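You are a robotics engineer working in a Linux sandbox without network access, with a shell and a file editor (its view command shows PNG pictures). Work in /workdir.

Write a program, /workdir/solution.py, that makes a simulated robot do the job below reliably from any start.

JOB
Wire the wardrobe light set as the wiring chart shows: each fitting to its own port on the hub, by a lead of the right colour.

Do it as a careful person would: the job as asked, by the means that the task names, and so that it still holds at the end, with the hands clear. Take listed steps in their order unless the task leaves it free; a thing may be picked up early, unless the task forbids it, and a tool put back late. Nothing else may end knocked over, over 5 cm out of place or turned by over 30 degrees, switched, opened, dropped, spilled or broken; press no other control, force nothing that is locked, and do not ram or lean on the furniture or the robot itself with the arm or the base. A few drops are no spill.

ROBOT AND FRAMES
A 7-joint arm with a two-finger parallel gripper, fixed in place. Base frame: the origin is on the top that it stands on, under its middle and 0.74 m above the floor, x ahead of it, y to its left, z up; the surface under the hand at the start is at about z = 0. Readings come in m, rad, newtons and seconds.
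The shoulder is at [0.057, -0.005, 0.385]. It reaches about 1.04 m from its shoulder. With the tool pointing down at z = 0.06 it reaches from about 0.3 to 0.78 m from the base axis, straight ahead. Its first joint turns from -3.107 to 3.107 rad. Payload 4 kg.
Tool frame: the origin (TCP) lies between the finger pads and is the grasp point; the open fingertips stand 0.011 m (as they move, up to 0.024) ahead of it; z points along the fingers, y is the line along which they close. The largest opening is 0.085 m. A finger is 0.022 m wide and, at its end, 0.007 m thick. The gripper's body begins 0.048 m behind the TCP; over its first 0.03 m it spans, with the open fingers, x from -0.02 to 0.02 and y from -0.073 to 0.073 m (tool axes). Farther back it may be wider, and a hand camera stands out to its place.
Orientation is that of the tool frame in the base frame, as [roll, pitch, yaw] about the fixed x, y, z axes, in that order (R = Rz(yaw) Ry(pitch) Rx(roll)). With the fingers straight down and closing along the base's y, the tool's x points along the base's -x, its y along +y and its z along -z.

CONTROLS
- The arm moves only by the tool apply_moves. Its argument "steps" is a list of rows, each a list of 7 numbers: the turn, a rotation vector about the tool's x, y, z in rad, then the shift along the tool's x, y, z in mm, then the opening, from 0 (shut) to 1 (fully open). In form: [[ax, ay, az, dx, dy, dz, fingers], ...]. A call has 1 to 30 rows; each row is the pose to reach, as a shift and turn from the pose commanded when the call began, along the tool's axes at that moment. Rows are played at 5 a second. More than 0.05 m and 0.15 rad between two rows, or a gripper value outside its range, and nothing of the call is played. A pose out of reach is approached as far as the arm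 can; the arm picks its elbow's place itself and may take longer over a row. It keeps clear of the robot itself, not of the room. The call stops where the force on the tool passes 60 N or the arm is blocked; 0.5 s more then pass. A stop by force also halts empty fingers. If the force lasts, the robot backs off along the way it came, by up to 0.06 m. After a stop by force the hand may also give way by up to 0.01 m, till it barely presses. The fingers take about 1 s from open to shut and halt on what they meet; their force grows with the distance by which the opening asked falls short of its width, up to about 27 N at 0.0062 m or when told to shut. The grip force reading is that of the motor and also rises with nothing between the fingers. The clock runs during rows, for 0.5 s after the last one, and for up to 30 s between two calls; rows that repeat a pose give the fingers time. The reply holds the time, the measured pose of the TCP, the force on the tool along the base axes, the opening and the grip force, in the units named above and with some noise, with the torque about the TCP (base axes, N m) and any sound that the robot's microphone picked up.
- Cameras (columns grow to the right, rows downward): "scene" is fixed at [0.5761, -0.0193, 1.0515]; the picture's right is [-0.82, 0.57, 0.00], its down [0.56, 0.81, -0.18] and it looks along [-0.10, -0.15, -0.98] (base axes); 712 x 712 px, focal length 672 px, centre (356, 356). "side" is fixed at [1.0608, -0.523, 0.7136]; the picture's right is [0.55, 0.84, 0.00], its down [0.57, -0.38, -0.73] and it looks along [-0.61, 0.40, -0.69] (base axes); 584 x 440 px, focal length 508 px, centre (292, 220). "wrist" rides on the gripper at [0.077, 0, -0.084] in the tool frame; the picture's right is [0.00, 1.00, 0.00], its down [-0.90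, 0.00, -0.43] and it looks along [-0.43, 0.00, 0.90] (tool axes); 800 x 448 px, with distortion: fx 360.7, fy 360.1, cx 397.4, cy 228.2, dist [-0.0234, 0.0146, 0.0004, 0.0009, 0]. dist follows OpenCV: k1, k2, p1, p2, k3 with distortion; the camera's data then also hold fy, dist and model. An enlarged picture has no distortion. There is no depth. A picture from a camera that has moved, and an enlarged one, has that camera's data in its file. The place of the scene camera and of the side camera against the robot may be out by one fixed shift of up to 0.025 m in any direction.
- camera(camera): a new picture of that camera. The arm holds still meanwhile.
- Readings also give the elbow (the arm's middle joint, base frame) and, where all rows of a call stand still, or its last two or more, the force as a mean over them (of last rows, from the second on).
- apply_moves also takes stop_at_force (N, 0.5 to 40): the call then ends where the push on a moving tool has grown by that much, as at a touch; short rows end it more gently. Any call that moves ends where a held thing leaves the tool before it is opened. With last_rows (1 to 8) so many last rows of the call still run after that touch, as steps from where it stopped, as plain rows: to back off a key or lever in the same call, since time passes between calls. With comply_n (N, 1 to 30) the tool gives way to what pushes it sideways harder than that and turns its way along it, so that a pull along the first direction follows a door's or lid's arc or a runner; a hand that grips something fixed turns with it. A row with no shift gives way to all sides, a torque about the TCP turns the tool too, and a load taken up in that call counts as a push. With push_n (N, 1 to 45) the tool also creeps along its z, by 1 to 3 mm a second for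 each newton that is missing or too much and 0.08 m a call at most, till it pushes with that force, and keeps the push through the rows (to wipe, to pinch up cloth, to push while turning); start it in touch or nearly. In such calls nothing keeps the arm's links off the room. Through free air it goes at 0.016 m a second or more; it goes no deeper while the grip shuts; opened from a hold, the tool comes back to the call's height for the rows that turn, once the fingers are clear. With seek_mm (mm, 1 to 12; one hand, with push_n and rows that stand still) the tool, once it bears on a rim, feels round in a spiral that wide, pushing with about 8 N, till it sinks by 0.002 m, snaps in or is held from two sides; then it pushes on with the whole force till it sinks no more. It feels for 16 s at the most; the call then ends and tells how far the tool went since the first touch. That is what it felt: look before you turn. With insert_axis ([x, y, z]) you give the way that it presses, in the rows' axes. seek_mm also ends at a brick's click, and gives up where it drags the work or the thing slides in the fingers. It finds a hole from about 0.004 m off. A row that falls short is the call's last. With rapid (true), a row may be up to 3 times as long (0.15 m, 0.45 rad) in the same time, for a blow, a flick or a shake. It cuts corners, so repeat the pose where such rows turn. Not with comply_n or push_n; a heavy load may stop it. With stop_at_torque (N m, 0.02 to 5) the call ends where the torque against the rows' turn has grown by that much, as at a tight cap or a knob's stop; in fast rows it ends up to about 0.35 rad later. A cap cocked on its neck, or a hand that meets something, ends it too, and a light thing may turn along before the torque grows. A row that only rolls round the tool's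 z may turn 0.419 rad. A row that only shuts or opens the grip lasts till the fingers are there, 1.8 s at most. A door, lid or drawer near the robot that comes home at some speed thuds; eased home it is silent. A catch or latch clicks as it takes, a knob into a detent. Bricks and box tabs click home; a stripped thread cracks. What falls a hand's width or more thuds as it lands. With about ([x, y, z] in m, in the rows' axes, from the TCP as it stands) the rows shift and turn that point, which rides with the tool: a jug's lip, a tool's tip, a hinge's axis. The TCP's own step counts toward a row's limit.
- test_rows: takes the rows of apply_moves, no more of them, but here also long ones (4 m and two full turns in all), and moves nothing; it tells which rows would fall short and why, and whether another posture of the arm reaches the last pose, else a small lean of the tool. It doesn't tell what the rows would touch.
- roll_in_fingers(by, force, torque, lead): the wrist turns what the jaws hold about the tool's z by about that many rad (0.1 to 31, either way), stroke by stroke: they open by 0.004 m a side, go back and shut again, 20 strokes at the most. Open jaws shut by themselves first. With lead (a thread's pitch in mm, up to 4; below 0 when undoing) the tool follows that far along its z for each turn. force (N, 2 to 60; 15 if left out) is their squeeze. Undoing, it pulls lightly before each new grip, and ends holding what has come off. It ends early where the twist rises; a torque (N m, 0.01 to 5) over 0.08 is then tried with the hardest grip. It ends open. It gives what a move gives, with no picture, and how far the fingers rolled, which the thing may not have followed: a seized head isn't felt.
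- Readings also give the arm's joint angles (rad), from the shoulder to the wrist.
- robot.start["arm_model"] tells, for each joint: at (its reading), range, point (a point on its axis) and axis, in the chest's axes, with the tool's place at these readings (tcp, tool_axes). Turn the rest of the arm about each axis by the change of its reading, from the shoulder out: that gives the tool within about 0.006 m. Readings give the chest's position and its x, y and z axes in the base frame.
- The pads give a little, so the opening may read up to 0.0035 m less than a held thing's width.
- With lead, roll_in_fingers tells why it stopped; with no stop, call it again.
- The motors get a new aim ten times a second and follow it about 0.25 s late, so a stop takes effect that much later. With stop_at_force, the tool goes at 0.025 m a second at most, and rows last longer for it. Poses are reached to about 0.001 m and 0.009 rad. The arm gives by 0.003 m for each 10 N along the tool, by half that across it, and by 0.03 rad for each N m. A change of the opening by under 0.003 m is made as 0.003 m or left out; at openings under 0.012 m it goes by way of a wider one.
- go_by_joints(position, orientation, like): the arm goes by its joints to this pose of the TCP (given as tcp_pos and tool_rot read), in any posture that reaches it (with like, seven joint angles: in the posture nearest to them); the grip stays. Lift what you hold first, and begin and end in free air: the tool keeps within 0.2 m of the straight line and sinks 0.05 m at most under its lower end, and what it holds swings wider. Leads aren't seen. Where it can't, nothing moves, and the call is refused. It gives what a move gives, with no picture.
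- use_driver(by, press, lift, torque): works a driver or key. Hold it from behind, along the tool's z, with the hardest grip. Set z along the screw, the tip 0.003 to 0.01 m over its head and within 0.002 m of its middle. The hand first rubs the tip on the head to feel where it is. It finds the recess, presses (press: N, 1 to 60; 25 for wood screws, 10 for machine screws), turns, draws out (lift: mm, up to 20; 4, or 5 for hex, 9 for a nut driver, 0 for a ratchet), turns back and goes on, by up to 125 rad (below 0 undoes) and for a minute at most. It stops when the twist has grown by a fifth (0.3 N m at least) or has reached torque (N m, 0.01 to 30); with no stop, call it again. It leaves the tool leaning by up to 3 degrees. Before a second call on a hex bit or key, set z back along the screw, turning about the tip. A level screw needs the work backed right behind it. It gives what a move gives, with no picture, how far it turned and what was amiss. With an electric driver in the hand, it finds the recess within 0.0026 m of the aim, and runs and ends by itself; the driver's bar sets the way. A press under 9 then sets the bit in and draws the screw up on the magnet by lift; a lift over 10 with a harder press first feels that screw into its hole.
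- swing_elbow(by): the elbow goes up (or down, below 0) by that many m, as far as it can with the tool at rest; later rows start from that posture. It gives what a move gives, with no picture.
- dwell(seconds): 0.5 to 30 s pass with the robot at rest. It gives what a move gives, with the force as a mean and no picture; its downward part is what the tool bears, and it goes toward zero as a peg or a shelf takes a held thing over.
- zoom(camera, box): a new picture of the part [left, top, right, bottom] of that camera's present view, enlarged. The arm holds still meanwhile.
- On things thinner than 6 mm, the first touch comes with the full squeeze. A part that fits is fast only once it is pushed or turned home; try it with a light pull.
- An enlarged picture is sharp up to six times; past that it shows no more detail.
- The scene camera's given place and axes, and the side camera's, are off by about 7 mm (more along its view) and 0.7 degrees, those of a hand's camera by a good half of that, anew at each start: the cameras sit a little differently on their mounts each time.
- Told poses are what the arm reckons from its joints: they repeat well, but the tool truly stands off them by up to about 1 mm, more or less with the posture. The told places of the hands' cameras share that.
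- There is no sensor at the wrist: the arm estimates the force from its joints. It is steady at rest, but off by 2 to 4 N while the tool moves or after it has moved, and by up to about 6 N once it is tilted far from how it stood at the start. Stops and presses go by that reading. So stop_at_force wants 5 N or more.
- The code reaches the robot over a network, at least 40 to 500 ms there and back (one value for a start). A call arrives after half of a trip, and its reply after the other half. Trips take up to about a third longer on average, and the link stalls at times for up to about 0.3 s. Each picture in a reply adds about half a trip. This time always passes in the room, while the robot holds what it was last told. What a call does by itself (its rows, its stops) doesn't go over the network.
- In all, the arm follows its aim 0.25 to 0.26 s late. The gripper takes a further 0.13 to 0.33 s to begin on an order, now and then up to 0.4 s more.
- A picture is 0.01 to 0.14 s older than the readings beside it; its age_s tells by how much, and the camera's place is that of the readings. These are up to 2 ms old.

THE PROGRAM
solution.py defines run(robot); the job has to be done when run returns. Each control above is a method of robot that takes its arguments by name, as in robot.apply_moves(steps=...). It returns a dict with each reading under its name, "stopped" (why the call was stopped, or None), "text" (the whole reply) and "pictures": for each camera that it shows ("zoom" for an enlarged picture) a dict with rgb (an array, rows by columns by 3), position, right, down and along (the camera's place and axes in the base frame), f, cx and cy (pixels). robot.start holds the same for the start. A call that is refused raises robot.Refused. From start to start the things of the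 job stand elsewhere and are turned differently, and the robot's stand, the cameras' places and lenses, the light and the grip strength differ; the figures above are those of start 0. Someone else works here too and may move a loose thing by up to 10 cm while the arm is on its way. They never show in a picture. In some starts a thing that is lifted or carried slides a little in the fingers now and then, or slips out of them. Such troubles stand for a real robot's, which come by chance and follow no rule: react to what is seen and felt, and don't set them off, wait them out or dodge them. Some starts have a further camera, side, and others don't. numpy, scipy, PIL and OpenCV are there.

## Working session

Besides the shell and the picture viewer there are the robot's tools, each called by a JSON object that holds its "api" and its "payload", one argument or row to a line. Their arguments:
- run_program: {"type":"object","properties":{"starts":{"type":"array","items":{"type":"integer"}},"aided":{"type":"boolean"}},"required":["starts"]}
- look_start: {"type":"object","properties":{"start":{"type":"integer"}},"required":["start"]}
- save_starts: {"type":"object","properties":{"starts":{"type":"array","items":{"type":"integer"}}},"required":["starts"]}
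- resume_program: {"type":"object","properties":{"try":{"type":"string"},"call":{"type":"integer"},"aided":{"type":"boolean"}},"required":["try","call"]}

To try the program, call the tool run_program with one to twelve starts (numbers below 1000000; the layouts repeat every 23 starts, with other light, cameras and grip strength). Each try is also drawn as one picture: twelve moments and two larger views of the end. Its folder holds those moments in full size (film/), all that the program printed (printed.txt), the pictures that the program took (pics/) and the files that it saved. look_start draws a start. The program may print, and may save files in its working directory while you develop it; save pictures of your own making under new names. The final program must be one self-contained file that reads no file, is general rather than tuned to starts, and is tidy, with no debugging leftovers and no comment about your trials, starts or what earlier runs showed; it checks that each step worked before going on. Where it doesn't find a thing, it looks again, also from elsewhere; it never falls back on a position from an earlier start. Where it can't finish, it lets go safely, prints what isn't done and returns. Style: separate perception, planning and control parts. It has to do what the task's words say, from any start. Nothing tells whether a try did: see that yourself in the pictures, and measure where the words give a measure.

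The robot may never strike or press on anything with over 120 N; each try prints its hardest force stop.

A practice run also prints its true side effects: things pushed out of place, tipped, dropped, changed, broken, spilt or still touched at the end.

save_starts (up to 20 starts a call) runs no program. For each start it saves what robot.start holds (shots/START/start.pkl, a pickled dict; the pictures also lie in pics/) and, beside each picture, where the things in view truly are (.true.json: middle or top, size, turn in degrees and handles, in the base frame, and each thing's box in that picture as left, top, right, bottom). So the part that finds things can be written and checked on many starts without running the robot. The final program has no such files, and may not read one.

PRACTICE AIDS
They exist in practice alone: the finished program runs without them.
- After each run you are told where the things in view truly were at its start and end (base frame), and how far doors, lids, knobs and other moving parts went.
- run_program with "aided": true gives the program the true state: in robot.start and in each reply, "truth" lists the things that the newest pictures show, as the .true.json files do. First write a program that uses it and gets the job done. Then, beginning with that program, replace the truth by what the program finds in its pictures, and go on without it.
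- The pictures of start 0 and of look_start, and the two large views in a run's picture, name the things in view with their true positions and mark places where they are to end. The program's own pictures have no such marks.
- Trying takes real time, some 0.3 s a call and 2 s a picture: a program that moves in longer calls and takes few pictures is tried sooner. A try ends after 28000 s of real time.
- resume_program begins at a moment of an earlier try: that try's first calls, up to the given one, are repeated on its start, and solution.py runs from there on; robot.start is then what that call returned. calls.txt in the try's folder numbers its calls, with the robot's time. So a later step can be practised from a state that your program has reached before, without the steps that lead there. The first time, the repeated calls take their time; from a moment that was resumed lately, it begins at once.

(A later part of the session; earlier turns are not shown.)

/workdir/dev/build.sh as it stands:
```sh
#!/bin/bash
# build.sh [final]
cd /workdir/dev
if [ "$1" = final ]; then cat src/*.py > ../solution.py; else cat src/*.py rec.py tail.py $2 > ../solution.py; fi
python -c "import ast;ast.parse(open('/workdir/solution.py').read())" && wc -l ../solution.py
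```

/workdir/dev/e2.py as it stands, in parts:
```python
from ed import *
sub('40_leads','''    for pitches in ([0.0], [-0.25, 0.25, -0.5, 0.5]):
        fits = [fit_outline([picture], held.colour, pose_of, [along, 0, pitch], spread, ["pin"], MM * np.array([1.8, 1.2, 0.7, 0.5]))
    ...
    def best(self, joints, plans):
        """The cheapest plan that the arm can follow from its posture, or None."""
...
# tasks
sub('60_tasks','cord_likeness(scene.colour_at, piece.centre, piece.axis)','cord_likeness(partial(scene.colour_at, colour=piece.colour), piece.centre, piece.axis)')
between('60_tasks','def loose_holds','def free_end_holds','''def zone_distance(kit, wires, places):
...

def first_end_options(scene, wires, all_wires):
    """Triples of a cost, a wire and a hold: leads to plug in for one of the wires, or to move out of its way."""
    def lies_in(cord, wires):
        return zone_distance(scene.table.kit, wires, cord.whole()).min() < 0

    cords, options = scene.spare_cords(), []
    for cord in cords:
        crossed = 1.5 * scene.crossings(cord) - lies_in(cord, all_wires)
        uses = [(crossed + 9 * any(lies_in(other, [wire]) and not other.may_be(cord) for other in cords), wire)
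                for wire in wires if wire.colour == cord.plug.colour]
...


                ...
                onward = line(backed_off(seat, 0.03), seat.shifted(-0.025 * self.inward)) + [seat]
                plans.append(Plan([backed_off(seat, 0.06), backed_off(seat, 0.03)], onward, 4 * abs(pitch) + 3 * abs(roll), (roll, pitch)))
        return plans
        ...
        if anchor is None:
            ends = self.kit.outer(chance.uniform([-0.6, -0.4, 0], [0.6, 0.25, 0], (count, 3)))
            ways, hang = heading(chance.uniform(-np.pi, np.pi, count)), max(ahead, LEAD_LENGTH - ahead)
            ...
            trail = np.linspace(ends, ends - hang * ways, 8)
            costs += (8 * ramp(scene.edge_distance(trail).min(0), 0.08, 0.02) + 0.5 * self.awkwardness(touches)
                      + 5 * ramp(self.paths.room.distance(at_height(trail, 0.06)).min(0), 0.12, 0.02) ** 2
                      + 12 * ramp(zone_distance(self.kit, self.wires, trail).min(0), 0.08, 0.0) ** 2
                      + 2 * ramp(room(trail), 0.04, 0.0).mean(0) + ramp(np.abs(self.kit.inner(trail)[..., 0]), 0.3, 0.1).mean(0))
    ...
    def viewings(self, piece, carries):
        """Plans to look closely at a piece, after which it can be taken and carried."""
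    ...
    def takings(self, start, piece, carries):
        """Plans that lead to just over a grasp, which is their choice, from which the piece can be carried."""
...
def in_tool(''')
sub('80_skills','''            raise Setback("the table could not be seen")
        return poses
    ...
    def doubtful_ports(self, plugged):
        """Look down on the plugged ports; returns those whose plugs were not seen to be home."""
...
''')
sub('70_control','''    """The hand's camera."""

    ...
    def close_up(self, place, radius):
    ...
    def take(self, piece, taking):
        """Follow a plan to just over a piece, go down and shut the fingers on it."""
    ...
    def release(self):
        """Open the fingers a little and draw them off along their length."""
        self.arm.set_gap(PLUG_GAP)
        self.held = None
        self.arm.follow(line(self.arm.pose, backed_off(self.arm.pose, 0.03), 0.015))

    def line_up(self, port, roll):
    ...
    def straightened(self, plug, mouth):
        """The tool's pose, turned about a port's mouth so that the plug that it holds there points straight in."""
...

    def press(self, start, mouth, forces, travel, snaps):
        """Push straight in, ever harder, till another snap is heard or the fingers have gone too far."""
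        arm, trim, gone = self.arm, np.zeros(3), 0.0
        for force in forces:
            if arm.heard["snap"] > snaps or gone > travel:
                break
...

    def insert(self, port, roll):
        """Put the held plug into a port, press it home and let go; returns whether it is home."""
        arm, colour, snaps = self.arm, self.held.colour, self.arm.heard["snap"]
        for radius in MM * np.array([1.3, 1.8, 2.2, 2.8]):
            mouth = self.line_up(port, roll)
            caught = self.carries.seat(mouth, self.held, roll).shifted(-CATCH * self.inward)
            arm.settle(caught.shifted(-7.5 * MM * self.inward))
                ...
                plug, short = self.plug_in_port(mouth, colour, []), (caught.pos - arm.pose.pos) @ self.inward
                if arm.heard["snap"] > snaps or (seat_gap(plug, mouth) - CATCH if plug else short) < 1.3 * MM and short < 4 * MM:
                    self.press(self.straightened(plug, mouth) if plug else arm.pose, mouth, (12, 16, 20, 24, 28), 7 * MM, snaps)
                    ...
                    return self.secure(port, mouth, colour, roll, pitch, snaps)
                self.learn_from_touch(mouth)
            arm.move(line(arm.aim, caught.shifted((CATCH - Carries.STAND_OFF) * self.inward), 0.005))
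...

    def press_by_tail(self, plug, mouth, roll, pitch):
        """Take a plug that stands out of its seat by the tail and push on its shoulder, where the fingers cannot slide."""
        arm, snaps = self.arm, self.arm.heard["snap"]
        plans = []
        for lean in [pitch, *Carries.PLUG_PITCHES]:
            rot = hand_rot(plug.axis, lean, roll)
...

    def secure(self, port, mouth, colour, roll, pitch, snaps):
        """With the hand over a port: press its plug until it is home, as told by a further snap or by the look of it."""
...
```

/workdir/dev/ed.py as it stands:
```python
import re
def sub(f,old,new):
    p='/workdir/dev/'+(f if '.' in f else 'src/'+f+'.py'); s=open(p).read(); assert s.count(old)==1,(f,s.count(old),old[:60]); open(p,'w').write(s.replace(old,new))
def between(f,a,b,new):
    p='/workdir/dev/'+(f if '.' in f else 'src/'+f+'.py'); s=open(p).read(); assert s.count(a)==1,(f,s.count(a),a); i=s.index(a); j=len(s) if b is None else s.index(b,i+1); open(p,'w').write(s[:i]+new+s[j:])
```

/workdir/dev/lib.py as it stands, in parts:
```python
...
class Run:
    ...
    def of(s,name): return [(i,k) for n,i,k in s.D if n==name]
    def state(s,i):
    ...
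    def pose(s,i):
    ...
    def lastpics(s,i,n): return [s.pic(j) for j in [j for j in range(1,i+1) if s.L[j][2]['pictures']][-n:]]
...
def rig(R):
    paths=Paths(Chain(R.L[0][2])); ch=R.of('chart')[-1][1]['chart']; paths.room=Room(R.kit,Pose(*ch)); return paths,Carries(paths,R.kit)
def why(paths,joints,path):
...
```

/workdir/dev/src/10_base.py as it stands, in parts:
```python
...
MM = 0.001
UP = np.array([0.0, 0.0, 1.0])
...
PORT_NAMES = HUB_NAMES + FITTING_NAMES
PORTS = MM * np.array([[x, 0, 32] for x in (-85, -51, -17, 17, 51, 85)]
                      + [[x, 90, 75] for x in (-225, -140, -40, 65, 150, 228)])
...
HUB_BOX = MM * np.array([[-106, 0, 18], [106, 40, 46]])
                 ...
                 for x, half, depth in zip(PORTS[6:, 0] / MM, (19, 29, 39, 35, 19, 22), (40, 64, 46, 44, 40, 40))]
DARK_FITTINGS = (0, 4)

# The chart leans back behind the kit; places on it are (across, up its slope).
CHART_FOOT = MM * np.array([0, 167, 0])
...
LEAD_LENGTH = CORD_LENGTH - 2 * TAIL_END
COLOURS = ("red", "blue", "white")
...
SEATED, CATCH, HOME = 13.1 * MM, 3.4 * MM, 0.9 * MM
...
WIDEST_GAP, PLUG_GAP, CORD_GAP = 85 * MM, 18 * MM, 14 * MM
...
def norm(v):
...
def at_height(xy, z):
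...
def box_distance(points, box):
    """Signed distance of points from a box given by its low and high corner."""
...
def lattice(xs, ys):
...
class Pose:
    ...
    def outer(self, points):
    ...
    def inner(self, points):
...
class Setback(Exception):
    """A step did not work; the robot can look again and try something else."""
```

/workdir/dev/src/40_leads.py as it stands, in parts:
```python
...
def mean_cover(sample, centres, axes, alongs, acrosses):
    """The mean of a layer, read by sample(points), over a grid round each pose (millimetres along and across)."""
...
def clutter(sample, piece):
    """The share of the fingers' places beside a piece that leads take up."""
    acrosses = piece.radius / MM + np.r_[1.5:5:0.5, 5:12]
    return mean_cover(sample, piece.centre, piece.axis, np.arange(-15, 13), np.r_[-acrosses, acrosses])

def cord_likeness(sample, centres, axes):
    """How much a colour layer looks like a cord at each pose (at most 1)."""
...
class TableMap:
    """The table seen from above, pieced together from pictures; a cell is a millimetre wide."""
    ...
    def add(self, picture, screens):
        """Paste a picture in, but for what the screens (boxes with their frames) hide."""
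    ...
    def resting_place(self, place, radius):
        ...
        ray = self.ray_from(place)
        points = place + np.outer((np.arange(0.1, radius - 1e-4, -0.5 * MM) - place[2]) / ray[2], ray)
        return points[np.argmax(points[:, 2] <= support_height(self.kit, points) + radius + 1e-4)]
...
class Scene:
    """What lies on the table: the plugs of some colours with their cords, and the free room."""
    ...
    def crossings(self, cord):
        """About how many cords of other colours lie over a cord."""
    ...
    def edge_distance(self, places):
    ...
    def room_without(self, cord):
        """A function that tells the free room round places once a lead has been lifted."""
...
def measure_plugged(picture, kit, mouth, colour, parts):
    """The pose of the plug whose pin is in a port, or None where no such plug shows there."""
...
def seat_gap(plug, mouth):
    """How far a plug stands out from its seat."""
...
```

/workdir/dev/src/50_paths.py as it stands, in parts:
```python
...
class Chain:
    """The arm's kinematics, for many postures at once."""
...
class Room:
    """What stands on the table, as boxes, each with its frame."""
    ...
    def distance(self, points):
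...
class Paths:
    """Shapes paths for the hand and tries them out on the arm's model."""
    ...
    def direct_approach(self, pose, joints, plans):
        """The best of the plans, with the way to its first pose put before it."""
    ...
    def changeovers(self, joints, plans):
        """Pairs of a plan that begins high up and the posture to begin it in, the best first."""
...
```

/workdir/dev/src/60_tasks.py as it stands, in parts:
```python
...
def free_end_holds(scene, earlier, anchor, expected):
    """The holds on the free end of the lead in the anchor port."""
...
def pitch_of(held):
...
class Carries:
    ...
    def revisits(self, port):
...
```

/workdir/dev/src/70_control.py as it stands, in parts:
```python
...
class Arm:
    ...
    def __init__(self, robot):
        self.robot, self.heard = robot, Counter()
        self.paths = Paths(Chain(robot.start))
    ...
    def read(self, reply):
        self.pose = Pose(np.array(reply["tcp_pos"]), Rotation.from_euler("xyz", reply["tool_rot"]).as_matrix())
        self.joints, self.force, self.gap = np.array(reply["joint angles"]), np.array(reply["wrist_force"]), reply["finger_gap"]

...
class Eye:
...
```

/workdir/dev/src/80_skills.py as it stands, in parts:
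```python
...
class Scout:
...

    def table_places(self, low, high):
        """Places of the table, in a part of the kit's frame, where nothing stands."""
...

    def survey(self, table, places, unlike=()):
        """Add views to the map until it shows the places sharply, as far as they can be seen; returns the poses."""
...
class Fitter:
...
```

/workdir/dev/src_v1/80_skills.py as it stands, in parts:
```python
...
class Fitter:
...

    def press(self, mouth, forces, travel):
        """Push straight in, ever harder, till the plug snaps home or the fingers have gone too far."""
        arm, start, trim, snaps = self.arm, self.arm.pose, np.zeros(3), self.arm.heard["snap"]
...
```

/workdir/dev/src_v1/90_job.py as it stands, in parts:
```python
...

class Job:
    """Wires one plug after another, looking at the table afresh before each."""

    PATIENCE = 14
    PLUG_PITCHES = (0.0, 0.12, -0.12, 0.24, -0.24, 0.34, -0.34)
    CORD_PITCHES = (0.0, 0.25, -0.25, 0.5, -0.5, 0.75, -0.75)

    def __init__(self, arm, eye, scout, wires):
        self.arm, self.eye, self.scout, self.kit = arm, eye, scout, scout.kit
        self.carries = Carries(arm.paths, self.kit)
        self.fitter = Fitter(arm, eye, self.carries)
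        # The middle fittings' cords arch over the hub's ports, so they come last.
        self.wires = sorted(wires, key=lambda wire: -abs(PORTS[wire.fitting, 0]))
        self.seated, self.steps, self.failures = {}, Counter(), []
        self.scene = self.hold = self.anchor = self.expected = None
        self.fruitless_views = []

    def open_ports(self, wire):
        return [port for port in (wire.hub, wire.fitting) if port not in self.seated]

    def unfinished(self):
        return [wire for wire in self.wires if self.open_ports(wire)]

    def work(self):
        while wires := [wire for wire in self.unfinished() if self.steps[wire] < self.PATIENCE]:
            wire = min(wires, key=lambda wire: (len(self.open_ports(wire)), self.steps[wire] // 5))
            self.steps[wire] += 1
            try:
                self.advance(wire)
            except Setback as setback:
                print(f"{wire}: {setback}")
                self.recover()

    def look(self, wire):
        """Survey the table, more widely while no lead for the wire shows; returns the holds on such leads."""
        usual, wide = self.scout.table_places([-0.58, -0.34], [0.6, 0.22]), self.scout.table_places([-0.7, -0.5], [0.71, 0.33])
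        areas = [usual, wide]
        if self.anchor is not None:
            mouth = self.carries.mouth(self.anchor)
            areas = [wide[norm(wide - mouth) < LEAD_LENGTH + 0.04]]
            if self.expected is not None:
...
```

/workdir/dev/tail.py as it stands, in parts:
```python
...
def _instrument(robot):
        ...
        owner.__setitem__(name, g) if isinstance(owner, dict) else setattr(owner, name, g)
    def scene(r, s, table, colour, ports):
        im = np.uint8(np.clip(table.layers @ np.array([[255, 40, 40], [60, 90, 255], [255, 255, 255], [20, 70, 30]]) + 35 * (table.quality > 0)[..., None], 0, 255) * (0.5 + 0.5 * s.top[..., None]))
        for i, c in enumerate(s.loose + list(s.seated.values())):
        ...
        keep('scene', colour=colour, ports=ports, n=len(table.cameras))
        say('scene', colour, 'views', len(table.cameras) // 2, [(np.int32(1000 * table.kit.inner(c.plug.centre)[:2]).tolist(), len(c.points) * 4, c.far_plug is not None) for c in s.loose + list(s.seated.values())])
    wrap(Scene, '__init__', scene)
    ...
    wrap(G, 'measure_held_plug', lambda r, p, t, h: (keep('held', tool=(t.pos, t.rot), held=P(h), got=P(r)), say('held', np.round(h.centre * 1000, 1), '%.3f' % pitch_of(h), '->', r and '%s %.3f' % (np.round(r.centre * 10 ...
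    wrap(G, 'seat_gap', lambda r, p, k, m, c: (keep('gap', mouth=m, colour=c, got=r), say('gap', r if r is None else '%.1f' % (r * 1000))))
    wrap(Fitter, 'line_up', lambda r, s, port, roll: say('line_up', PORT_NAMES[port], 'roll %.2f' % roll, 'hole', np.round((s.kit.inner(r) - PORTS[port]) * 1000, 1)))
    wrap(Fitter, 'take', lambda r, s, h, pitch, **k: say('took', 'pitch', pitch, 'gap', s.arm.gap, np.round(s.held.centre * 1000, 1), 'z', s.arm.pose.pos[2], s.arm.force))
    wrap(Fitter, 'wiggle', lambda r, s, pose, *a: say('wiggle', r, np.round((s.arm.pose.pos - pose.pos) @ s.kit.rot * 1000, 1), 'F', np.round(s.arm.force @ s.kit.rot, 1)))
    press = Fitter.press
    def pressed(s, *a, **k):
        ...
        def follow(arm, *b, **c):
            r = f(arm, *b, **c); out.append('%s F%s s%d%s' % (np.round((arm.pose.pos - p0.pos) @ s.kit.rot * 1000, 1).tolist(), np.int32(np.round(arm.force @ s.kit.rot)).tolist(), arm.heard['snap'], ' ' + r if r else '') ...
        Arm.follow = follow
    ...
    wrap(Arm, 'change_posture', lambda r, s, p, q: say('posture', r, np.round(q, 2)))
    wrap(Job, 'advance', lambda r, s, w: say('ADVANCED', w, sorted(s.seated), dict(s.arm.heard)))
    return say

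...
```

```bash
cd /workdir/dev; cat > e3.py <<'E'
from ed import *
sub('70_control','robot, Counter()','robot, set()')
sub('80_skills','''        self.held = None

    def measure''','''        self.held, self.plugged, self.home = None, {}, set()

    def measure''')
sub('80_skills','''forces, travel, snaps):
        """Push straight in, ever harder, till another snap is heard or the fingers have gone too far."""''','''forces, travel):
        """Push straight in, ever harder, till the plug snaps home or the fingers have gone too far."""''')
sub('80_skills','if arm.heard["snap"] > snaps or gone > travel','if "snap" in arm.heard or gone > travel')
between('80_skills','    def insert(self','            mouth = self.line_up','''    def insert(self, port, roll):
        """Put the held plug into a port, press it home and let go."""
        arm, colour = self.arm, self.held.colour
        arm.heard.discard("snap")
        for radius in MM * np.array([1.3, 1.8, 2.2, 2.8]):
''')
between('80_skills','''                if arm.heard["snap"] > snaps or (seat''','                self.learn_from_touch','''                if "snap" in arm.heard or (seat_gap(plug, mouth) - CATCH if plug else short) < 1.3 * MM and short < 4 * MM:
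                    self.plugged[port] = colour
                    self.press(self.straightened(plug, mouth) if plug else arm.pose, mouth, (12, 16, 20, 24, 28), 7 * MM)
                    self.release()
                    return self.secure(port, mouth, roll)
''')
sub('80_skills','def press_by_tail(self, plug, mouth, roll, pitch)','def press_by_tail(self, plug, mouth, roll)')
sub('80_skills','''        arm, snaps = self.arm, self.arm.heard["snap"]
        plans = []
        for lean in [pitch, *Carries.PLUG_PITCHES]:''','''        arm, plans = self.arm, []
        arm.heard.discard("snap")
        for lean in Carries.PLUG_PITCHES:''')
between('80_skills','    def secure(self',None,'''    def secure(self, port, mouth, roll):
        """With the hand over a port: see whether its plug is home, and press it home if not."""
        for presses_left in (3, 2, 1, 0):
            if "snap" in self.arm.heard:
                self.home.add(port)
            picture = self.eye.close_up(mouth - SEATED * self.inward, 0.03)
            plug = measure_plugged(picture, self.kit, mouth, self.plugged[port], ["body"])
            if plug is None:
                if find_port(picture, self.kit, port, 3.5 * MM) is not None:
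                    self.home.discard(port)
                    del self.plugged[port]
            elif seat_gap(plug, mouth) < HOME + (port in self.home) * MM:
                self.home.add(port)
            else:
                self.home.discard(port)
            if plug is None or port in self.home or not presses_left:
                break
            self.press_by_tail(plug, mouth, roll)
        self.arm.heard.discard("snap")
        if port not in self.home:
            raise Setback(f"the plug is not home in {PORT_NAMES[port]}")
''')
between('90_job','class Job:',None,'''class Job:
    """Wires one plug after another, looking at the table afresh before each."""

    def __init__(self, arm, eye, scout, wires):
        self.arm, self.scout, self.kit, self.wires = arm, scout, scout.kit, wires
        self.carries = Carries(arm.paths, self.kit, wires)
        self.fitter = Fitter(arm, eye, self.carries)
        self.tries, self.failures, self.fruitless_views = Counter(), [], []
        self.doubtful, self.inspected = set(), False
        self.scene = self.hold = self.anchor = self.expected = None

    def open_ports(self, wire):
        return [port for port in (wire.hub, wire.fitting) if port not in self.fitter.plugged]

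    def unfinished(self):
        return [wire for wire in self.wires if not {wire.hub, wire.fitting} <= self.fitter.home]

    def due_steps(self):
        """The steps that are due, the most urgent first, each with the number of tries that it may take."""
        if "pop" in self.arm.heard:
            yield 6, (self.inspect,)
        for port in sorted(self.fitter.plugged.keys() - (self.fitter.home - self.doubtful)):
            yield 3, (self.revisit, port)
        for wire in self.wires:
            if len(self.open_ports(wire)) == 1:
                yield 14, (self.finish, wire)
        # The cords of the fittings behind the hub arch over its ports, so those come last.
        for behind_hub in (False, True):
            wires = tuple(wire for wire in self.wires if len(self.open_ports(wire)) == 2
                          and behind_hub == (abs(PORTS[wire.fitting, 0]) < HUB_BOX[1, 0]))
            if wires:
                yield 14, (self.begin, wires)
        if not self.inspected:
            yield 8, (self.inspect,)

    def work(self):
        while step := next((step for limit, step in self.due_steps() if self.tries[step] < limit), None):
            self.tries[step] += 1
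            self.hold = None
            self.arm.paths.room = Room(self.kit, self.scout.chart, self.fitter.plugged)
            try:
                step[0](*step[1:])
            except Setback as setback:
                print(f"Setback: {setback}.")
                self.recover()

    def begin(self, wires):
        """Plug a lead into the hub for one of the wires, or else move a lead that hinders this."""
        self.anchor, options = None, []
        for self.scene in self.scenes([self.scout.usual_places(), self.scout.all_places()], COLOURS):
            options = first_end_options(self.scene, wires, self.wires, 12 - 1.5 * self.tries[self.begin, wires])
            if any(hold.piece.is_plug for _, _, hold in options):
                break
        self.advance(options)

    def finish(self, wire):
        """Plug in the free end of a wire's lead, or else lay that end where its plug can be taken."""
        self.anchor, earlier, holds = wire.hub + wire.fitting - self.open_ports(wire)[0], self.scene, []
        mouth, places = self.carries.mouth(self.anchor), self.scout.all_places()
        areas = [places[norm(places - mouth) < LEAD_LENGTH + 0.04]]
        if self.expected is not None:
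            areas.insert(0, places[norm(places[:, None] - np.linspace(mouth, self.expected, 9)).min(1) < 0.09])
        for self.scene in self.scenes(areas, [wire.colour]):
            holds = free_end_holds(self.scene, earlier, self.anchor, self.expected)
            if any(hold.piece.is_plug for hold in holds):
                break
        self.advance([(8 * hold.ahead, wire, hold) for hold in holds])

    def scenes(self, areas, colours):
        """What shows after surveying each area in turn; views that all proved fruitless are not taken again."""
        table, unlike, poses = TableMap(self.kit), self.fruitless_views, []
        self.fruitless_views = []
        for places in areas:
            poses += self.scout.survey(table, places, unlike)
            yield Scene(table, colours, self.fitter.plugged)
        self.fruitless_views = unlike + poses

    def failures_near(self, hold):
        return sum(norm(place - hold.piece.centre) < 0.015 for place in self.failures)

    def reluctance(self, option):
        """The cost of an option: clear plugs near the hub come first, cords and holds that have failed last."""
        cost, _, hold = option
        by_cord = 0 if hold.piece.is_plug else 3 + 0.2 * self.carries.awkwardness(hold.piece.centre)
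        return cost + 40 * hold.clutter + norm(hold.piece.centre - self.kit.pos) + 2 * self.failures_near(hold) + by_cord

    def carries_for(self, wire, hold):
        """The function that plans where a lead goes once it is held so."""
        room, (port, *later) = self.scene.room_without(hold.cord), self.open_ports(wire)
        if not hold.piece.is_plug:
            return partial(self.carries.parkings, ahead=hold.ahead, scene=self.scene, room=room, anchor=self.anchor)
        if later:
            return partial(self.carries.loose_carries, port=port, landings=self.carries.landings(room, port, later[0]))
        return partial(self.carries.tethered_carries, port=port, anchor=self.anchor)

    def advance(self, options):
        """Take the best hold within reach; plug a plug in, lay a cord down elsewhere."""
        self.inspected, beyond_reach = False, []
        for _, wire, hold in sorted(options, key=self.reluctance):
            if hold.piece.is_plug or all(norm(hold.piece.centre - place) > 0.03 for place in beyond_reach):
                carries = self.carries_for(wire, hold)
                if self.fetch(hold, carries):
                    break
                beyond_reach.append(hold.piece.centre)
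        else:
            raise Setback("no lead that is needed can be reached")
        self.expected = None
        carry = self.arm.carry_out(carries(self.arm.pose, self.fitter.held))
        if hold.piece.is_plug:
            roll, self.expected = carry.choice
            self.fitter.insert(self.open_ports(wire)[0], roll)
        else:
            self.expected = carry.choice
            self.fitter.release()

    def fetch(self, hold, carries):
        """Look closely at a hold and take it; False where the arm could not carry it from there."""
        seen = hold
        for _ in range(3):
            viewing = self.arm.approach(self.carries.viewings(seen.piece, carries))
            if viewing is None:
                break
            self.hold = hold
            seen = self.fitter.measure(seen, viewing.choice)
            if seen.clutter > hold.clutter + 0.035 and not self.failures_near(hold):
                raise Setback("something lies where the fingers would go")
            taking = self.arm.paths.best(self.arm.joints, self.carries.takings(self.arm.pose, seen.piece, carries))
            if taking:
                self.fitter.take(seen.piece, taking)
                return True
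        return False

    def inspect(self):
        self.arm.heard.discard("pop")
        self.doubtful, self.inspected = self.scout.doubtful_ports(self.fitter.plugged), True

    def revisit(self, port):
        """Look closely at a plug that may not be home, and press it if need be."""
        self.doubtful.discard(port)
        self.arm.paths.room = Room(self.kit, self.scout.chart, self.fitter.plugged.keys() - {port})
        plan = self.arm.approach(self.carries.revisits(port))
        if plan is None:
            raise Setback(f"{PORT_NAMES[port]} cannot be reached")
        self.fitter.secure(port, self.carries.mouth(port), plan.choice)

    def recover(self):
        """Lay down what is still held, open the fingers and lift the hand clear."""
        if self.hold:
            self.failures.append(self.hold.piece.centre)
        for step in (self.lay_down, self.fitter.release, partial(self.arm.rise, 0.22)):
            try:
                step()
            except Setback as setback:
                print(f"Setback while letting go: {setback}.")

    def lay_down(self):
        arm, held = self.arm, self.fitter.held
        if held and arm.gap > 2 * MM:
            parkings = self.carries.parkings(arm.pose, held, self.hold.ahead, self.scene, self.scene.room_without(self.hold.cord), self.anchor)
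            lowerings = [replace(plan, cost=plan.cost + 30) for plan in self.carries.lowerings(arm.pose, self.anchor)]
            self.expected = arm.carry_out(parkings + lowerings).choice


def run(robot):
    arm = Arm(robot)
    eye = Eye(arm, robot.start)
    scout = Scout(arm, eye)
    try:
        arm.rise(Paths.HIGH)
        arm.set_gap(PLUG_GAP)
        scout.find_kit()
        job = Job(arm, eye, scout, scout.read_wiring())
    except Setback as setback:
        print(f"Not done: nothing is wired, as {setback}.")
        return
    try:
        job.work()
    finally:
        job.recover()
        print("\\n".join(f"Not done: {wire}." for wire in job.unfinished()) or "Done: every fitting is wired to its port.")
''')
sub('60_tasks','4 * abs(pitch) + 3 * abs(roll), (roll, pitch)))','4 * abs(pitch) + 3 * abs(roll), roll))')
sub('60_tasks','def first_end_options(scene, wires, all_wires):','def first_end_options(scene, wires, all_wires, burying):')
sub('60_tasks','''or to move out of its way."""
''','''or to move out of its way.

    burying is the cost of laying a wire over another lead.
    """
''')
sub('60_tasks','crossed + 9 * any','crossed + burying * any')
sub('90_job','12 - 1.5 * self.tries[self.begin, wires])','max(12 - 1.5 * self.tries[self.begin, wires], 1))')
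# dev logging
sub('tail.py','def scene(r, s, table, colour, ports):','def scene(r, s, table, colour, ports):\n        ports = dict(ports)')
sub('tail.py',"say('scene', colour, 'views', len(table.cameras) // 2, [(np.int32(1000 * table.kit.inner(c.plug.centre)[:2]).tolist(), len(c.points) * 4, c.far_plug is not None) for c in s.loose + list(s.seated.values())])",
 "say('scene', len(table.cameras) // 2, *['%s%d,%d:%d%s%s' % (c.plug.colour[0], *np.int32(1000 * table.kit.inner(c.plug.centre)[:2]), len(c.points) * 4, '' if c.far_plug else '?', 'x%.1f' % s.crossings(c) if s.crossings(c) > .3 else '') for c in s.loose])")
between('tail.py',"    wrap(G, 'seat_gap'","    wrap(Fitter, 'line_up'","""    wrap(G, 'measure_plugged', lambda r, p, k, m, c, parts: (keep('gap', mouth=m, colour=c, parts=parts), say('gap', parts, r and '%.1f %s' % (seat_gap(r, m) * 1000, np.round(r.axis @ k.rot, 3)[::2]))))
""")
between('tail.py',"    wrap(Fitter, 'take'","    wrap(Fitter, 'wiggle'","""    wrap(Fitter, 'take', lambda r, s, *a: say('took', 'pitch %.2f' % pitch_of(s.held), 'gap', s.arm.gap, np.round(s.held.centre * 1000, 1), 'z', s.arm.pose.pos[2], s.arm.force, 'cost %.1f' % a[1].cost))
    wrap(Fitter, 'learn_from_touch', lambda r, s, *a: say('touch', np.round(s.held.centre * 1000, 1)))
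    wrap(Fitter, 'press_by_tail', lambda r, s, *a: say('TAIL'))
    wrap(Arm, 'call', lambda r, s, *a, **k: [say('HEARD', h) for h in re.findall('heard: (.*)', r['text']) if h.strip() != 'snap'] + [say('STOP', r['stopped'][:90], s.force) for _ in [0] if r.get('stopped')])
""")
sub('tail.py',"arm.heard['snap'], ' '","'snap' in arm.heard, ' '")
between('tail.py',"    wrap(Job, 'advance'","    return say","""    for name in ('begin', 'finish', 'inspect', 'revisit'): wrap(Job, name, lambda r, s, *a, name=name: say('DID', name, sorted(s.fitter.home), s.doubtful or ''))
    wrap(Job, 'fetch', lambda r, s, h, c: r or say('unreachable', h.piece.colour, h.piece.is_plug, np.int32(1000 * s.kit.inner(h.piece.centre)), c.keywords.get('port')))
    recover = Job.recover
    def limited(s):
        recover(s); s.n = getattr(s, 'n', 0) + 1
        if s.n >= 10: s.due_steps = lambda: []
    Job.recover = limited
""")
E
python e3.py; ./build.sh; cat > t10.py <<'E'
# offline dry run of planning on run 013's first survey
from lib import *
R=Run('013'); paths=Paths(Chain(R.L[0][2])); ch=Pose(*R.of('chart')[-1][1]['chart']); paths.room=Room(R.kit,ch)
wires=[Wire(h,6+i,c) for i,(h,c) in enumerate(zip((1,3,0,5,2,4),('blue','white','red','white','blue','white')))]
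C=Carries(paths,R.kit,wires); table=TableMap(R.kit)
for p in R.lastpics(32,10): table.add(p,paths.room.screens)
t=time.time(); s=Scene(table,COLOURS,{}); print(time.time()-t,[(c.plug.colour,round(s.crossings(c),1)) for c in s.loose])
t=time.time(); O=first_end_options(s,[wires[i] for i in (0,1,4,5)],wires,10); print(time.time()-t,len(O))
for c,w,h in sorted(O,key=lambda o:o[0]):
    if h.piece.is_plug or abs(h.ahead-.203)<.007: print(round(c,1),w,h.piece.is_plug,h.piece.colour,R.kit.inner(h.piece.centre),round(h.clutter,2))
c,w,h=min([o for o in O if o[2].piece.colour=='red'],key=lambda o:o[0])
j=np.array(R.state(32)['joint angles'])
car=partial(C.parkings,ahead=h.ahead,scene=s,room=s.room_without(h.cord))
t=time.time(); V=C.viewings(h.piece,car); print(time.time()-t,[(round(v.cost,1),np.round(R.kit.inner(v.onward[-1].pos),2)) for v in V[:16:2]])
t=time.time(); b=paths.direct_approach(R.pose(32),j,V); print(time.time()-t,b and b.cost)
t=time.time(); b=paths.changeovers(j,V); print(time.time()-t,[x[0].cost for x in b])
print(len(C.lowerings(R.pose(488),None)),paths.best(np.array(R.state(488)['joint angles']),C.lowerings(R.pose(488),None)).cost)
for port in (0,6,11): b=paths.direct_approach(R.pose(32),j,C.revisits(port)); print(b and b.cost)
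E
sed -i 's/return paths,Carries(paths,R.kit)/return paths,Carries(paths,R.kit,WIRES)/' lib.py; echo "WIRES=[Wire(h,6+i,c) for i,(h,c) in enumerate(zip((1,3,0,5,2,4),('blue','white','red','white','blue','white')))]" >> lib.py; python t10.py
```

```text
2143 ../solution.py
2.6056883335113525 [('red', np.float64(0.0)), ('red', np.float64(0.0)), ('blue', np.float64(0.0)), ('blue', np.float64(0.0)), ('blue', np.float64(0.0)), ('blue', np.float64(0.0)), ('white', np.float64(2.2)), ('white', np.float64(2.2)), ('white', np.float64(0.0)), ('white', np.float64(0.0)), ('white', np.float64(0.0)), ('white', np.float64(0.0))]
0.20316267013549805 334
-1.0 LEFT DOOR to A (blue) False red [-0.026 -0.234  0.1  ] 0.09
-1.0 LEFT DOOR to A (blue) False red [-0.028 -0.234  0.1  ] 0.07
-1.0 HINGE to 2 (white) True white [ 0.234 -0.062  0.005] 0.0
-1.0 HINGE to 2 (white) False white [ 0.125 -0.229  0.1  ] 0.07
-1.0 HINGE to 2 (white) True white [ 0.191 -0.053  0.005] 0.0
-1.0 HINGE to 2 (white) False white [ 0.131 -0.231  0.1  ] 0.07
0.0 RIGHT DOOR to B (blue) True blue [0.299 0.03  0.005] 0.0
0.0 RIGHT DOOR to B (blue) False blue [ 0.292 -0.132  0.1  ] 0.09
0.0 RIGHT DOOR to B (blue) True blue [0.255 0.027 0.005] 0.0
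0.0 RIGHT DOOR to B (blue) False blue [ 0.293 -0.131  0.1  ] 0.08
0.0 RIGHT DOOR to B (blue) True blue [-0.267 -0.051  0.006] 0.0
0.0 RIGHT DOOR to B (blue) False blue [-0.241 -0.236  0.101] 0.11
0.0 RIGHT DOOR to B (blue) True blue [-0.332 -0.053  0.007] 0.01
0.0 RIGHT DOOR to B (blue) False blue [-0.244 -0.236  0.101] 0.1
2.3 LEFT DOOR to A (blue) False white [-0.199 -0.157  0.101] 0.09
2.3 LEFT DOOR to A (blue) False white [-0.196 -0.155  0.101] 0.06
9.0 SPOT to 1 (white) True white [ 0.234 -0.062  0.005] 0.0
9.0 SPOT to 1 (white) True white [ 0.191 -0.053  0.005] 0.0
10.0 LEFT DOOR to A (blue) True blue [0.299 0.03  0.005] 0.0
10.0 LEFT DOOR to A (blue) True blue [0.255 0.027 0.005] 0.0
10.0 LEFT DOOR to A (blue) True blue [-0.267 -0.051  0.006] 0.0
10.0 LEFT DOOR to A (blue) True blue [-0.332 -0.053  0.007] 0.01
10.0 SPOT to 1 (white) True white [ 0.418 -0.007  0.005] 0.0
10.0 HINGE to 2 (white) True white [ 0.418 -0.007  0.005] 0.0
10.0 SPOT to 1 (white) True white [ 0.382 -0.033  0.005] 0.0
10.0 HINGE to 2 (white) True white [ 0.382 -0.033  0.005] 0.0
10.0 SPOT to 1 (white) False white [ 0.474 -0.138  0.099] 0.08
12.3 SPOT to 1 (white) True white [-0.274  0.041  0.007] 0.0
12.3 HINGE to 2 (white) True white [-0.274  0.041  0.007] 0.0
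12.3 SPOT to 1 (white) True white [-0.316  0.028  0.007] 0.0
12.3 HINGE to 2 (white) True white [-0.316  0.028  0.007] 0.0
0.18179798126220703 [(np.float64(0.6), array([0.38, 0.22, 0.03])), (np.float64(0.6), array([0.4 , 0.25, 0.03])), (np.float64(0.6), array([ 0.51, -0.01,  0.03])), (np.float64(0.6), array([0.43, 0.05, 0.03])), (np.float64(0.6), array([0.48, 0.12, 0.03])), (np.float64(0.6), array([0.39, 0.06, 0.03])), (np.float64(0.6), array([0.48, 0.15, 0.03])), (np.float64(0.7), array([0.47, 0.07, 0.03]))]
0.532099723815918 2.033421836362584
1.9064719676971436 [np.float64(4.1755540287745285), np.float64(4.308055920235335), np.float64(4.416715021763887), np.float64(4.422882995128495), np.float64(4.441484048585801), np.float64(4.486325085156473)]
26 0.3
0.5395615428333294
0.9291316527299166
0.3967332501414653
```

```bash
cd /workdir/dev; cat > e4.py <<'E'
from ed import *
sub('40_leads','np.arange(0.1, radius - 1e-4, -0.5 * MM)','radius + np.linspace(0.1, 0, 201)')
between('40_leads','    acrosses = piece.radius / MM + np.r_[1.5','def cord_likeness','''    alongs, acrosses = (np.arange(-15, 13), np.r_[7:10.5:0.5, 10.5:17]) if piece.is_plug else (np.arange(-10, 11), np.arange(5, 14))
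    return mean_cover(sample, piece.centre, piece.axis, alongs, np.r_[-acrosses, acrosses])


''')
between('80_skills','    def table_places','    def survey','''    def table_places(self, margin=0.0):
        """Places where nothing stands, on the part of the table where leads usually lie or within a margin of it."""
        spans = (np.arange(low - margin, high + margin, 0.04) for low, high in WORK_AREA.T[:2])
        places = self.kit.outer(at_height(lattice(*spans).reshape(-1, 2), 0))
        return places[self.arm.paths.room.distance(places + 0.02 * UP) > 0.01]

''')
sub('10_base','''DARK_FITTINGS = (0, 4)
''','''DARK_FITTINGS = (0, 4)
WORK_AREA = np.array([[-0.58, -0.35, 0.0], [0.59, 0.19, 0.0]])
''')
sub('90_job','[self.scout.usual_places(), self.scout.all_places()]','[self.scout.table_places(), self.scout.table_places(0.13)]')
sub('90_job','self.scout.all_places()','self.scout.table_places(0.13)')
sub('60_tasks','chance.uniform([-0.6, -0.4, 0], [0.6, 0.25, 0], (count, 3))','chance.uniform(*WORK_AREA, (count, 3))')
sub('60_tasks','''            costs += (8 * ramp(scene.edge_distance(trail).min(0), 0.08, 0.02) + 0.5 * self.awkwardness(touches)
''','''            costs += (8 * ramp(scene.edge_distance(trail).min(0), 0.08, 0.02) + 0.5 * self.awkwardness(touches)
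                      + 50 * box_distance(self.kit.inner(spots), WORK_AREA)
''')
E
python e4.py; python t10.py | head -8;  ./build.sh
```

```text
2.6515414714813232 [('red', np.float64(0.0)), ('red', np.float64(0.0)), ('blue', np.float64(0.0)), ('blue', np.float64(0.0)), ('blue', np.float64(0.0)), ('blue', np.float64(0.0)), ('white', np.float64(2.2)), ('white', np.float64(2.2)), ('white', np.float64(0.0)), ('white', np.float64(0.0)), ('white', np.float64(0.0)), ('white', np.float64(0.0))]
0.2025737762451172 334
-1.0 LEFT DOOR to A (blue) False red [-0.026 -0.24   0.002] 0.01
-1.0 LEFT DOOR to A (blue) False red [-0.029 -0.241  0.002] 0.0
-1.0 HINGE to 2 (white) True white [ 0.234 -0.062  0.005] 0.0
-1.0 HINGE to 2 (white) False white [ 0.161 -0.234  0.002] 0.0
-1.0 HINGE to 2 (white) True white [ 0.191 -0.053  0.005] 0.0
-1.0 HINGE to 2 (white) False white [ 0.169 -0.237  0.002] 0.01
2146 ../solution.py
```

{"api": "run_program", "payload": {
  "starts": [1,3,5]
}}

```text
start 1: the program ran to its end; ended at 1152 s after 608 calls; force stops 0; side effects: none; picture: runs/014_start1/film.png
truly, at the start (base frame, m): blue lead middle [0.236, -0.128, 0.002]; blue plug middle [0.15, -0.058, 0.006], turned 39.0 degrees; blue plug middle [0.184, -0.03, 0.006], turned 39.0 degrees; white lead middle [0.403, -0.101, 0.002]; white plug middle [0.296, -0.07, 0.006], turned 63.0 degrees; white plug middle [0.317, -0.031, 0.006], turned 63.0 degrees; red lead middle [0.492, -0.04, 0.002]; red plug middle [0.4, 0.022, 0.006], turned 44.0 degrees; red plug middle [0.431, 0.053, 0.006], turned 44.0 degrees; white lead middle [0.68, 0.161, 0.002]; white plug middle [0.594, 0.231, 0.006], turned 39.0 degrees; white plug middle [0.628, 0.259, 0.006], turned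 39.0 degrees; blue lead middle [0.702, 0.254, 0.002]; blue plug middle [0.646, 0.35, 0.006], turned 19.0 degrees; blue plug middle [0.688, 0.364, 0.006], turned 19.0 degrees; white lead middle [0.616, 0.44, 0.002]
truly, at the end (base frame, m): blue lead middle [0.553, 0.208, 0.036]; blue plug middle [0.512, 0.351, 0.076], turned 46.0 degrees; blue plug middle [0.457, 0.169, 0.032], turned -134.0 degrees; white lead middle [0.57, 0.231, 0.036]; white plug middle [0.529, 0.241, 0.033], turned 45.0 degrees; white plug middle [0.452, 0.29, 0.076], turned -134.0 degrees; red lead middle [0.483, 0.132, 0.038]; red plug middle [0.41, 0.121, 0.033], turned 46.0 degrees; red plug middle [0.377, 0.217, 0.076], turned 45.0 degrees; white lead middle [0.44, 0.09, 0.028]; white plug middle [0.307, 0.146, 0.076], turned 45.0 degrees; white plug middle [0.481, 0.193, 0.032], turned 45.0 degrees; blue lead middle [0.387, 0.038, 0.031]; blue plug middle [0.247, 0.086, 0.076], turned 45.0 degrees; blue plug middle [0.433, 0.145, 0.032], turned 44.0 degrees; white lead middle [0.6, 0.267, 0.041]
Setback: the fingers shut to 1.6 mm.
Done: every fitting is wired to its port.

start 3: the program ran to its end; ended at 1343 s after 681 calls; force stops 0; side effects: none; picture: runs/014_start3/film.png
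truly, at the start (base frame, m): blue lead middle [0.348, 0.243, 0.002]; blue plug middle [0.437, 0.175, 0.006], turned -116.0 degrees; white lead middle [0.434, 0.128, 0.002]; white plug middle [0.509, 0.042, 0.006], turned -169.0 degrees; white plug middle [0.466, 0.034, 0.006], turned -169.0 degrees; red lead middle [0.253, 0.046, 0.002]; red plug middle [0.364, 0.042, 0.006], turned -103.0 degrees; red plug middle [0.354, -0.001, 0.006], turned -103.0 degrees; white lead middle [0.003, -0.193, 0.002]; white plug middle [0.109, -0.226, 0.006], turned -119.0 degrees; white plug middle [0.088, -0.265, 0.006], turned -119.0 degrees; blue lead middle [-0.022, -0.321, 0.002]; blue plug middle [0.089, -0.329, 0.006], turned -106.0 degrees; blue plug middle [0.077, -0.372, 0.006], turned -106.0 degrees; white lead middle [-0.123, -0.425, 0.002]; white plug middle [-0.012, -0.422, 0.006], turned -100.0 degrees
truly, at the end (base frame, m): blue lead middle [0.314, 0.024, 0.035]; blue plug middle [0.461, -0.015, 0.076], turned 44.0 degrees; blue plug middle [0.274, -0.074, 0.033], turned -136.0 degrees; white lead middle [0.144, -0.138, 0.033]; white plug middle [0.255, -0.22, 0.076], turned 45.0 degrees; white plug middle [0.178, -0.171, 0.032], turned 46.0 degrees; red lead middle [0.232, -0.081, 0.05]; red plug middle [0.33, -0.146, 0.075], turned -135.0 degrees; red plug middle [0.298, -0.051, 0.032], turned 45.0 degrees; white lead middle [0.105, -0.214, 0.027]; white plug middle [0.14, -0.336, 0.075], turned -134.0 degrees; white plug middle [0.202, -0.146, 0.032], turned -135.0 degrees; blue lead middle [0.147, -0.14, 0.029]; blue plug middle [0.25, -0.099, 0.032], turned -135.0 degrees; blue plug middle [0.196, -0.28, 0.075], turned 45.0 degrees; white lead middle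 [0.269, -0.022, 0.03]
Setback: the fingers shut to 0.0 mm.
Setback: the fingers shut to 0.0 mm.
Setback: no lead that is needed can be reached.
Done: every fitting is wired to its port.

start 5: the program ran to its end; ended at 1351 s after 692 calls; force stops 0; side effects: none; picture: runs/014_start5/film.png
truly, at the start (base frame, m): blue lead middle [0.185, 0.799, 0.002]; blue plug middle [0.289, 0.84, 0.006], turned -80.0 degrees; blue plug middle [0.297, 0.797, 0.006], turned -80.0 degrees; white lead middle [0.278, 0.759, 0.002]; white plug middle [0.389, 0.781, 0.006], turned -95.0 degrees; white plug middle [0.385, 0.737, 0.006], turned -95.0 degrees; red lead middle [0.101, 0.661, 0.002]; red plug middle [0.213, 0.666, 0.006], turned -99.0 degrees; red plug middle [0.206, 0.622, 0.006], turned -99.0 degrees; white lead middle [0.181, 0.278, 0.002]; white plug middle [0.292, 0.27, 0.006], turned -105.0 degrees; white plug middle [0.28, 0.228, 0.006], turned -105.0 degrees; blue lead middle [0.248, 0.186, 0.002]; blue plug middle [0.359, 0.193, 0.006], turned -98.0 degrees; blue plug middle [0.353, 0.149, 0.006], turned -98.0 degrees; white lead middle [0.322, 0.081, 0.002]
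truly, at the end (base frame, m): blue lead middle [0.263, 0.596, 0.032]; blue plug middle [0.387, 0.665, 0.076], turned 90.0 degrees; blue plug middle [0.297, 0.491, 0.032], turned 90.0 degrees; white lead middle [0.253, 0.391, 0.039]; white plug middle [0.297, 0.355, 0.033], turned -90.0 degrees; white plug middle [0.387, 0.375, 0.075], turned -90.0 degrees; red lead middle [0.261, 0.456, 0.037]; red plug middle [0.297, 0.525, 0.032], turned -90.0 degrees; red plug middle [0.387, 0.48, 0.075], turned -90.0 degrees; white lead middle [0.264, 0.532, 0.036]; white plug middle [0.297, 0.423, 0.032], turned -91.0 degrees; white plug middle [0.387, 0.58, 0.076], turned 92.0 degrees; blue lead middle [0.255, 0.359, 0.033]; blue plug middle [0.297, 0.457, 0.032], turned -89.0 degrees; blue plug middle [0.387, 0.29, 0.075], turned 90.0 degrees; white lead middle [0.255, 0.279, 0.029]
Setback: the fingers shut to 0.0 mm.
Setback: the fingers shut to 0.0 mm.
Setback: the fingers shut to 0.0 mm.
Done: every fitting is wired to its port.
```

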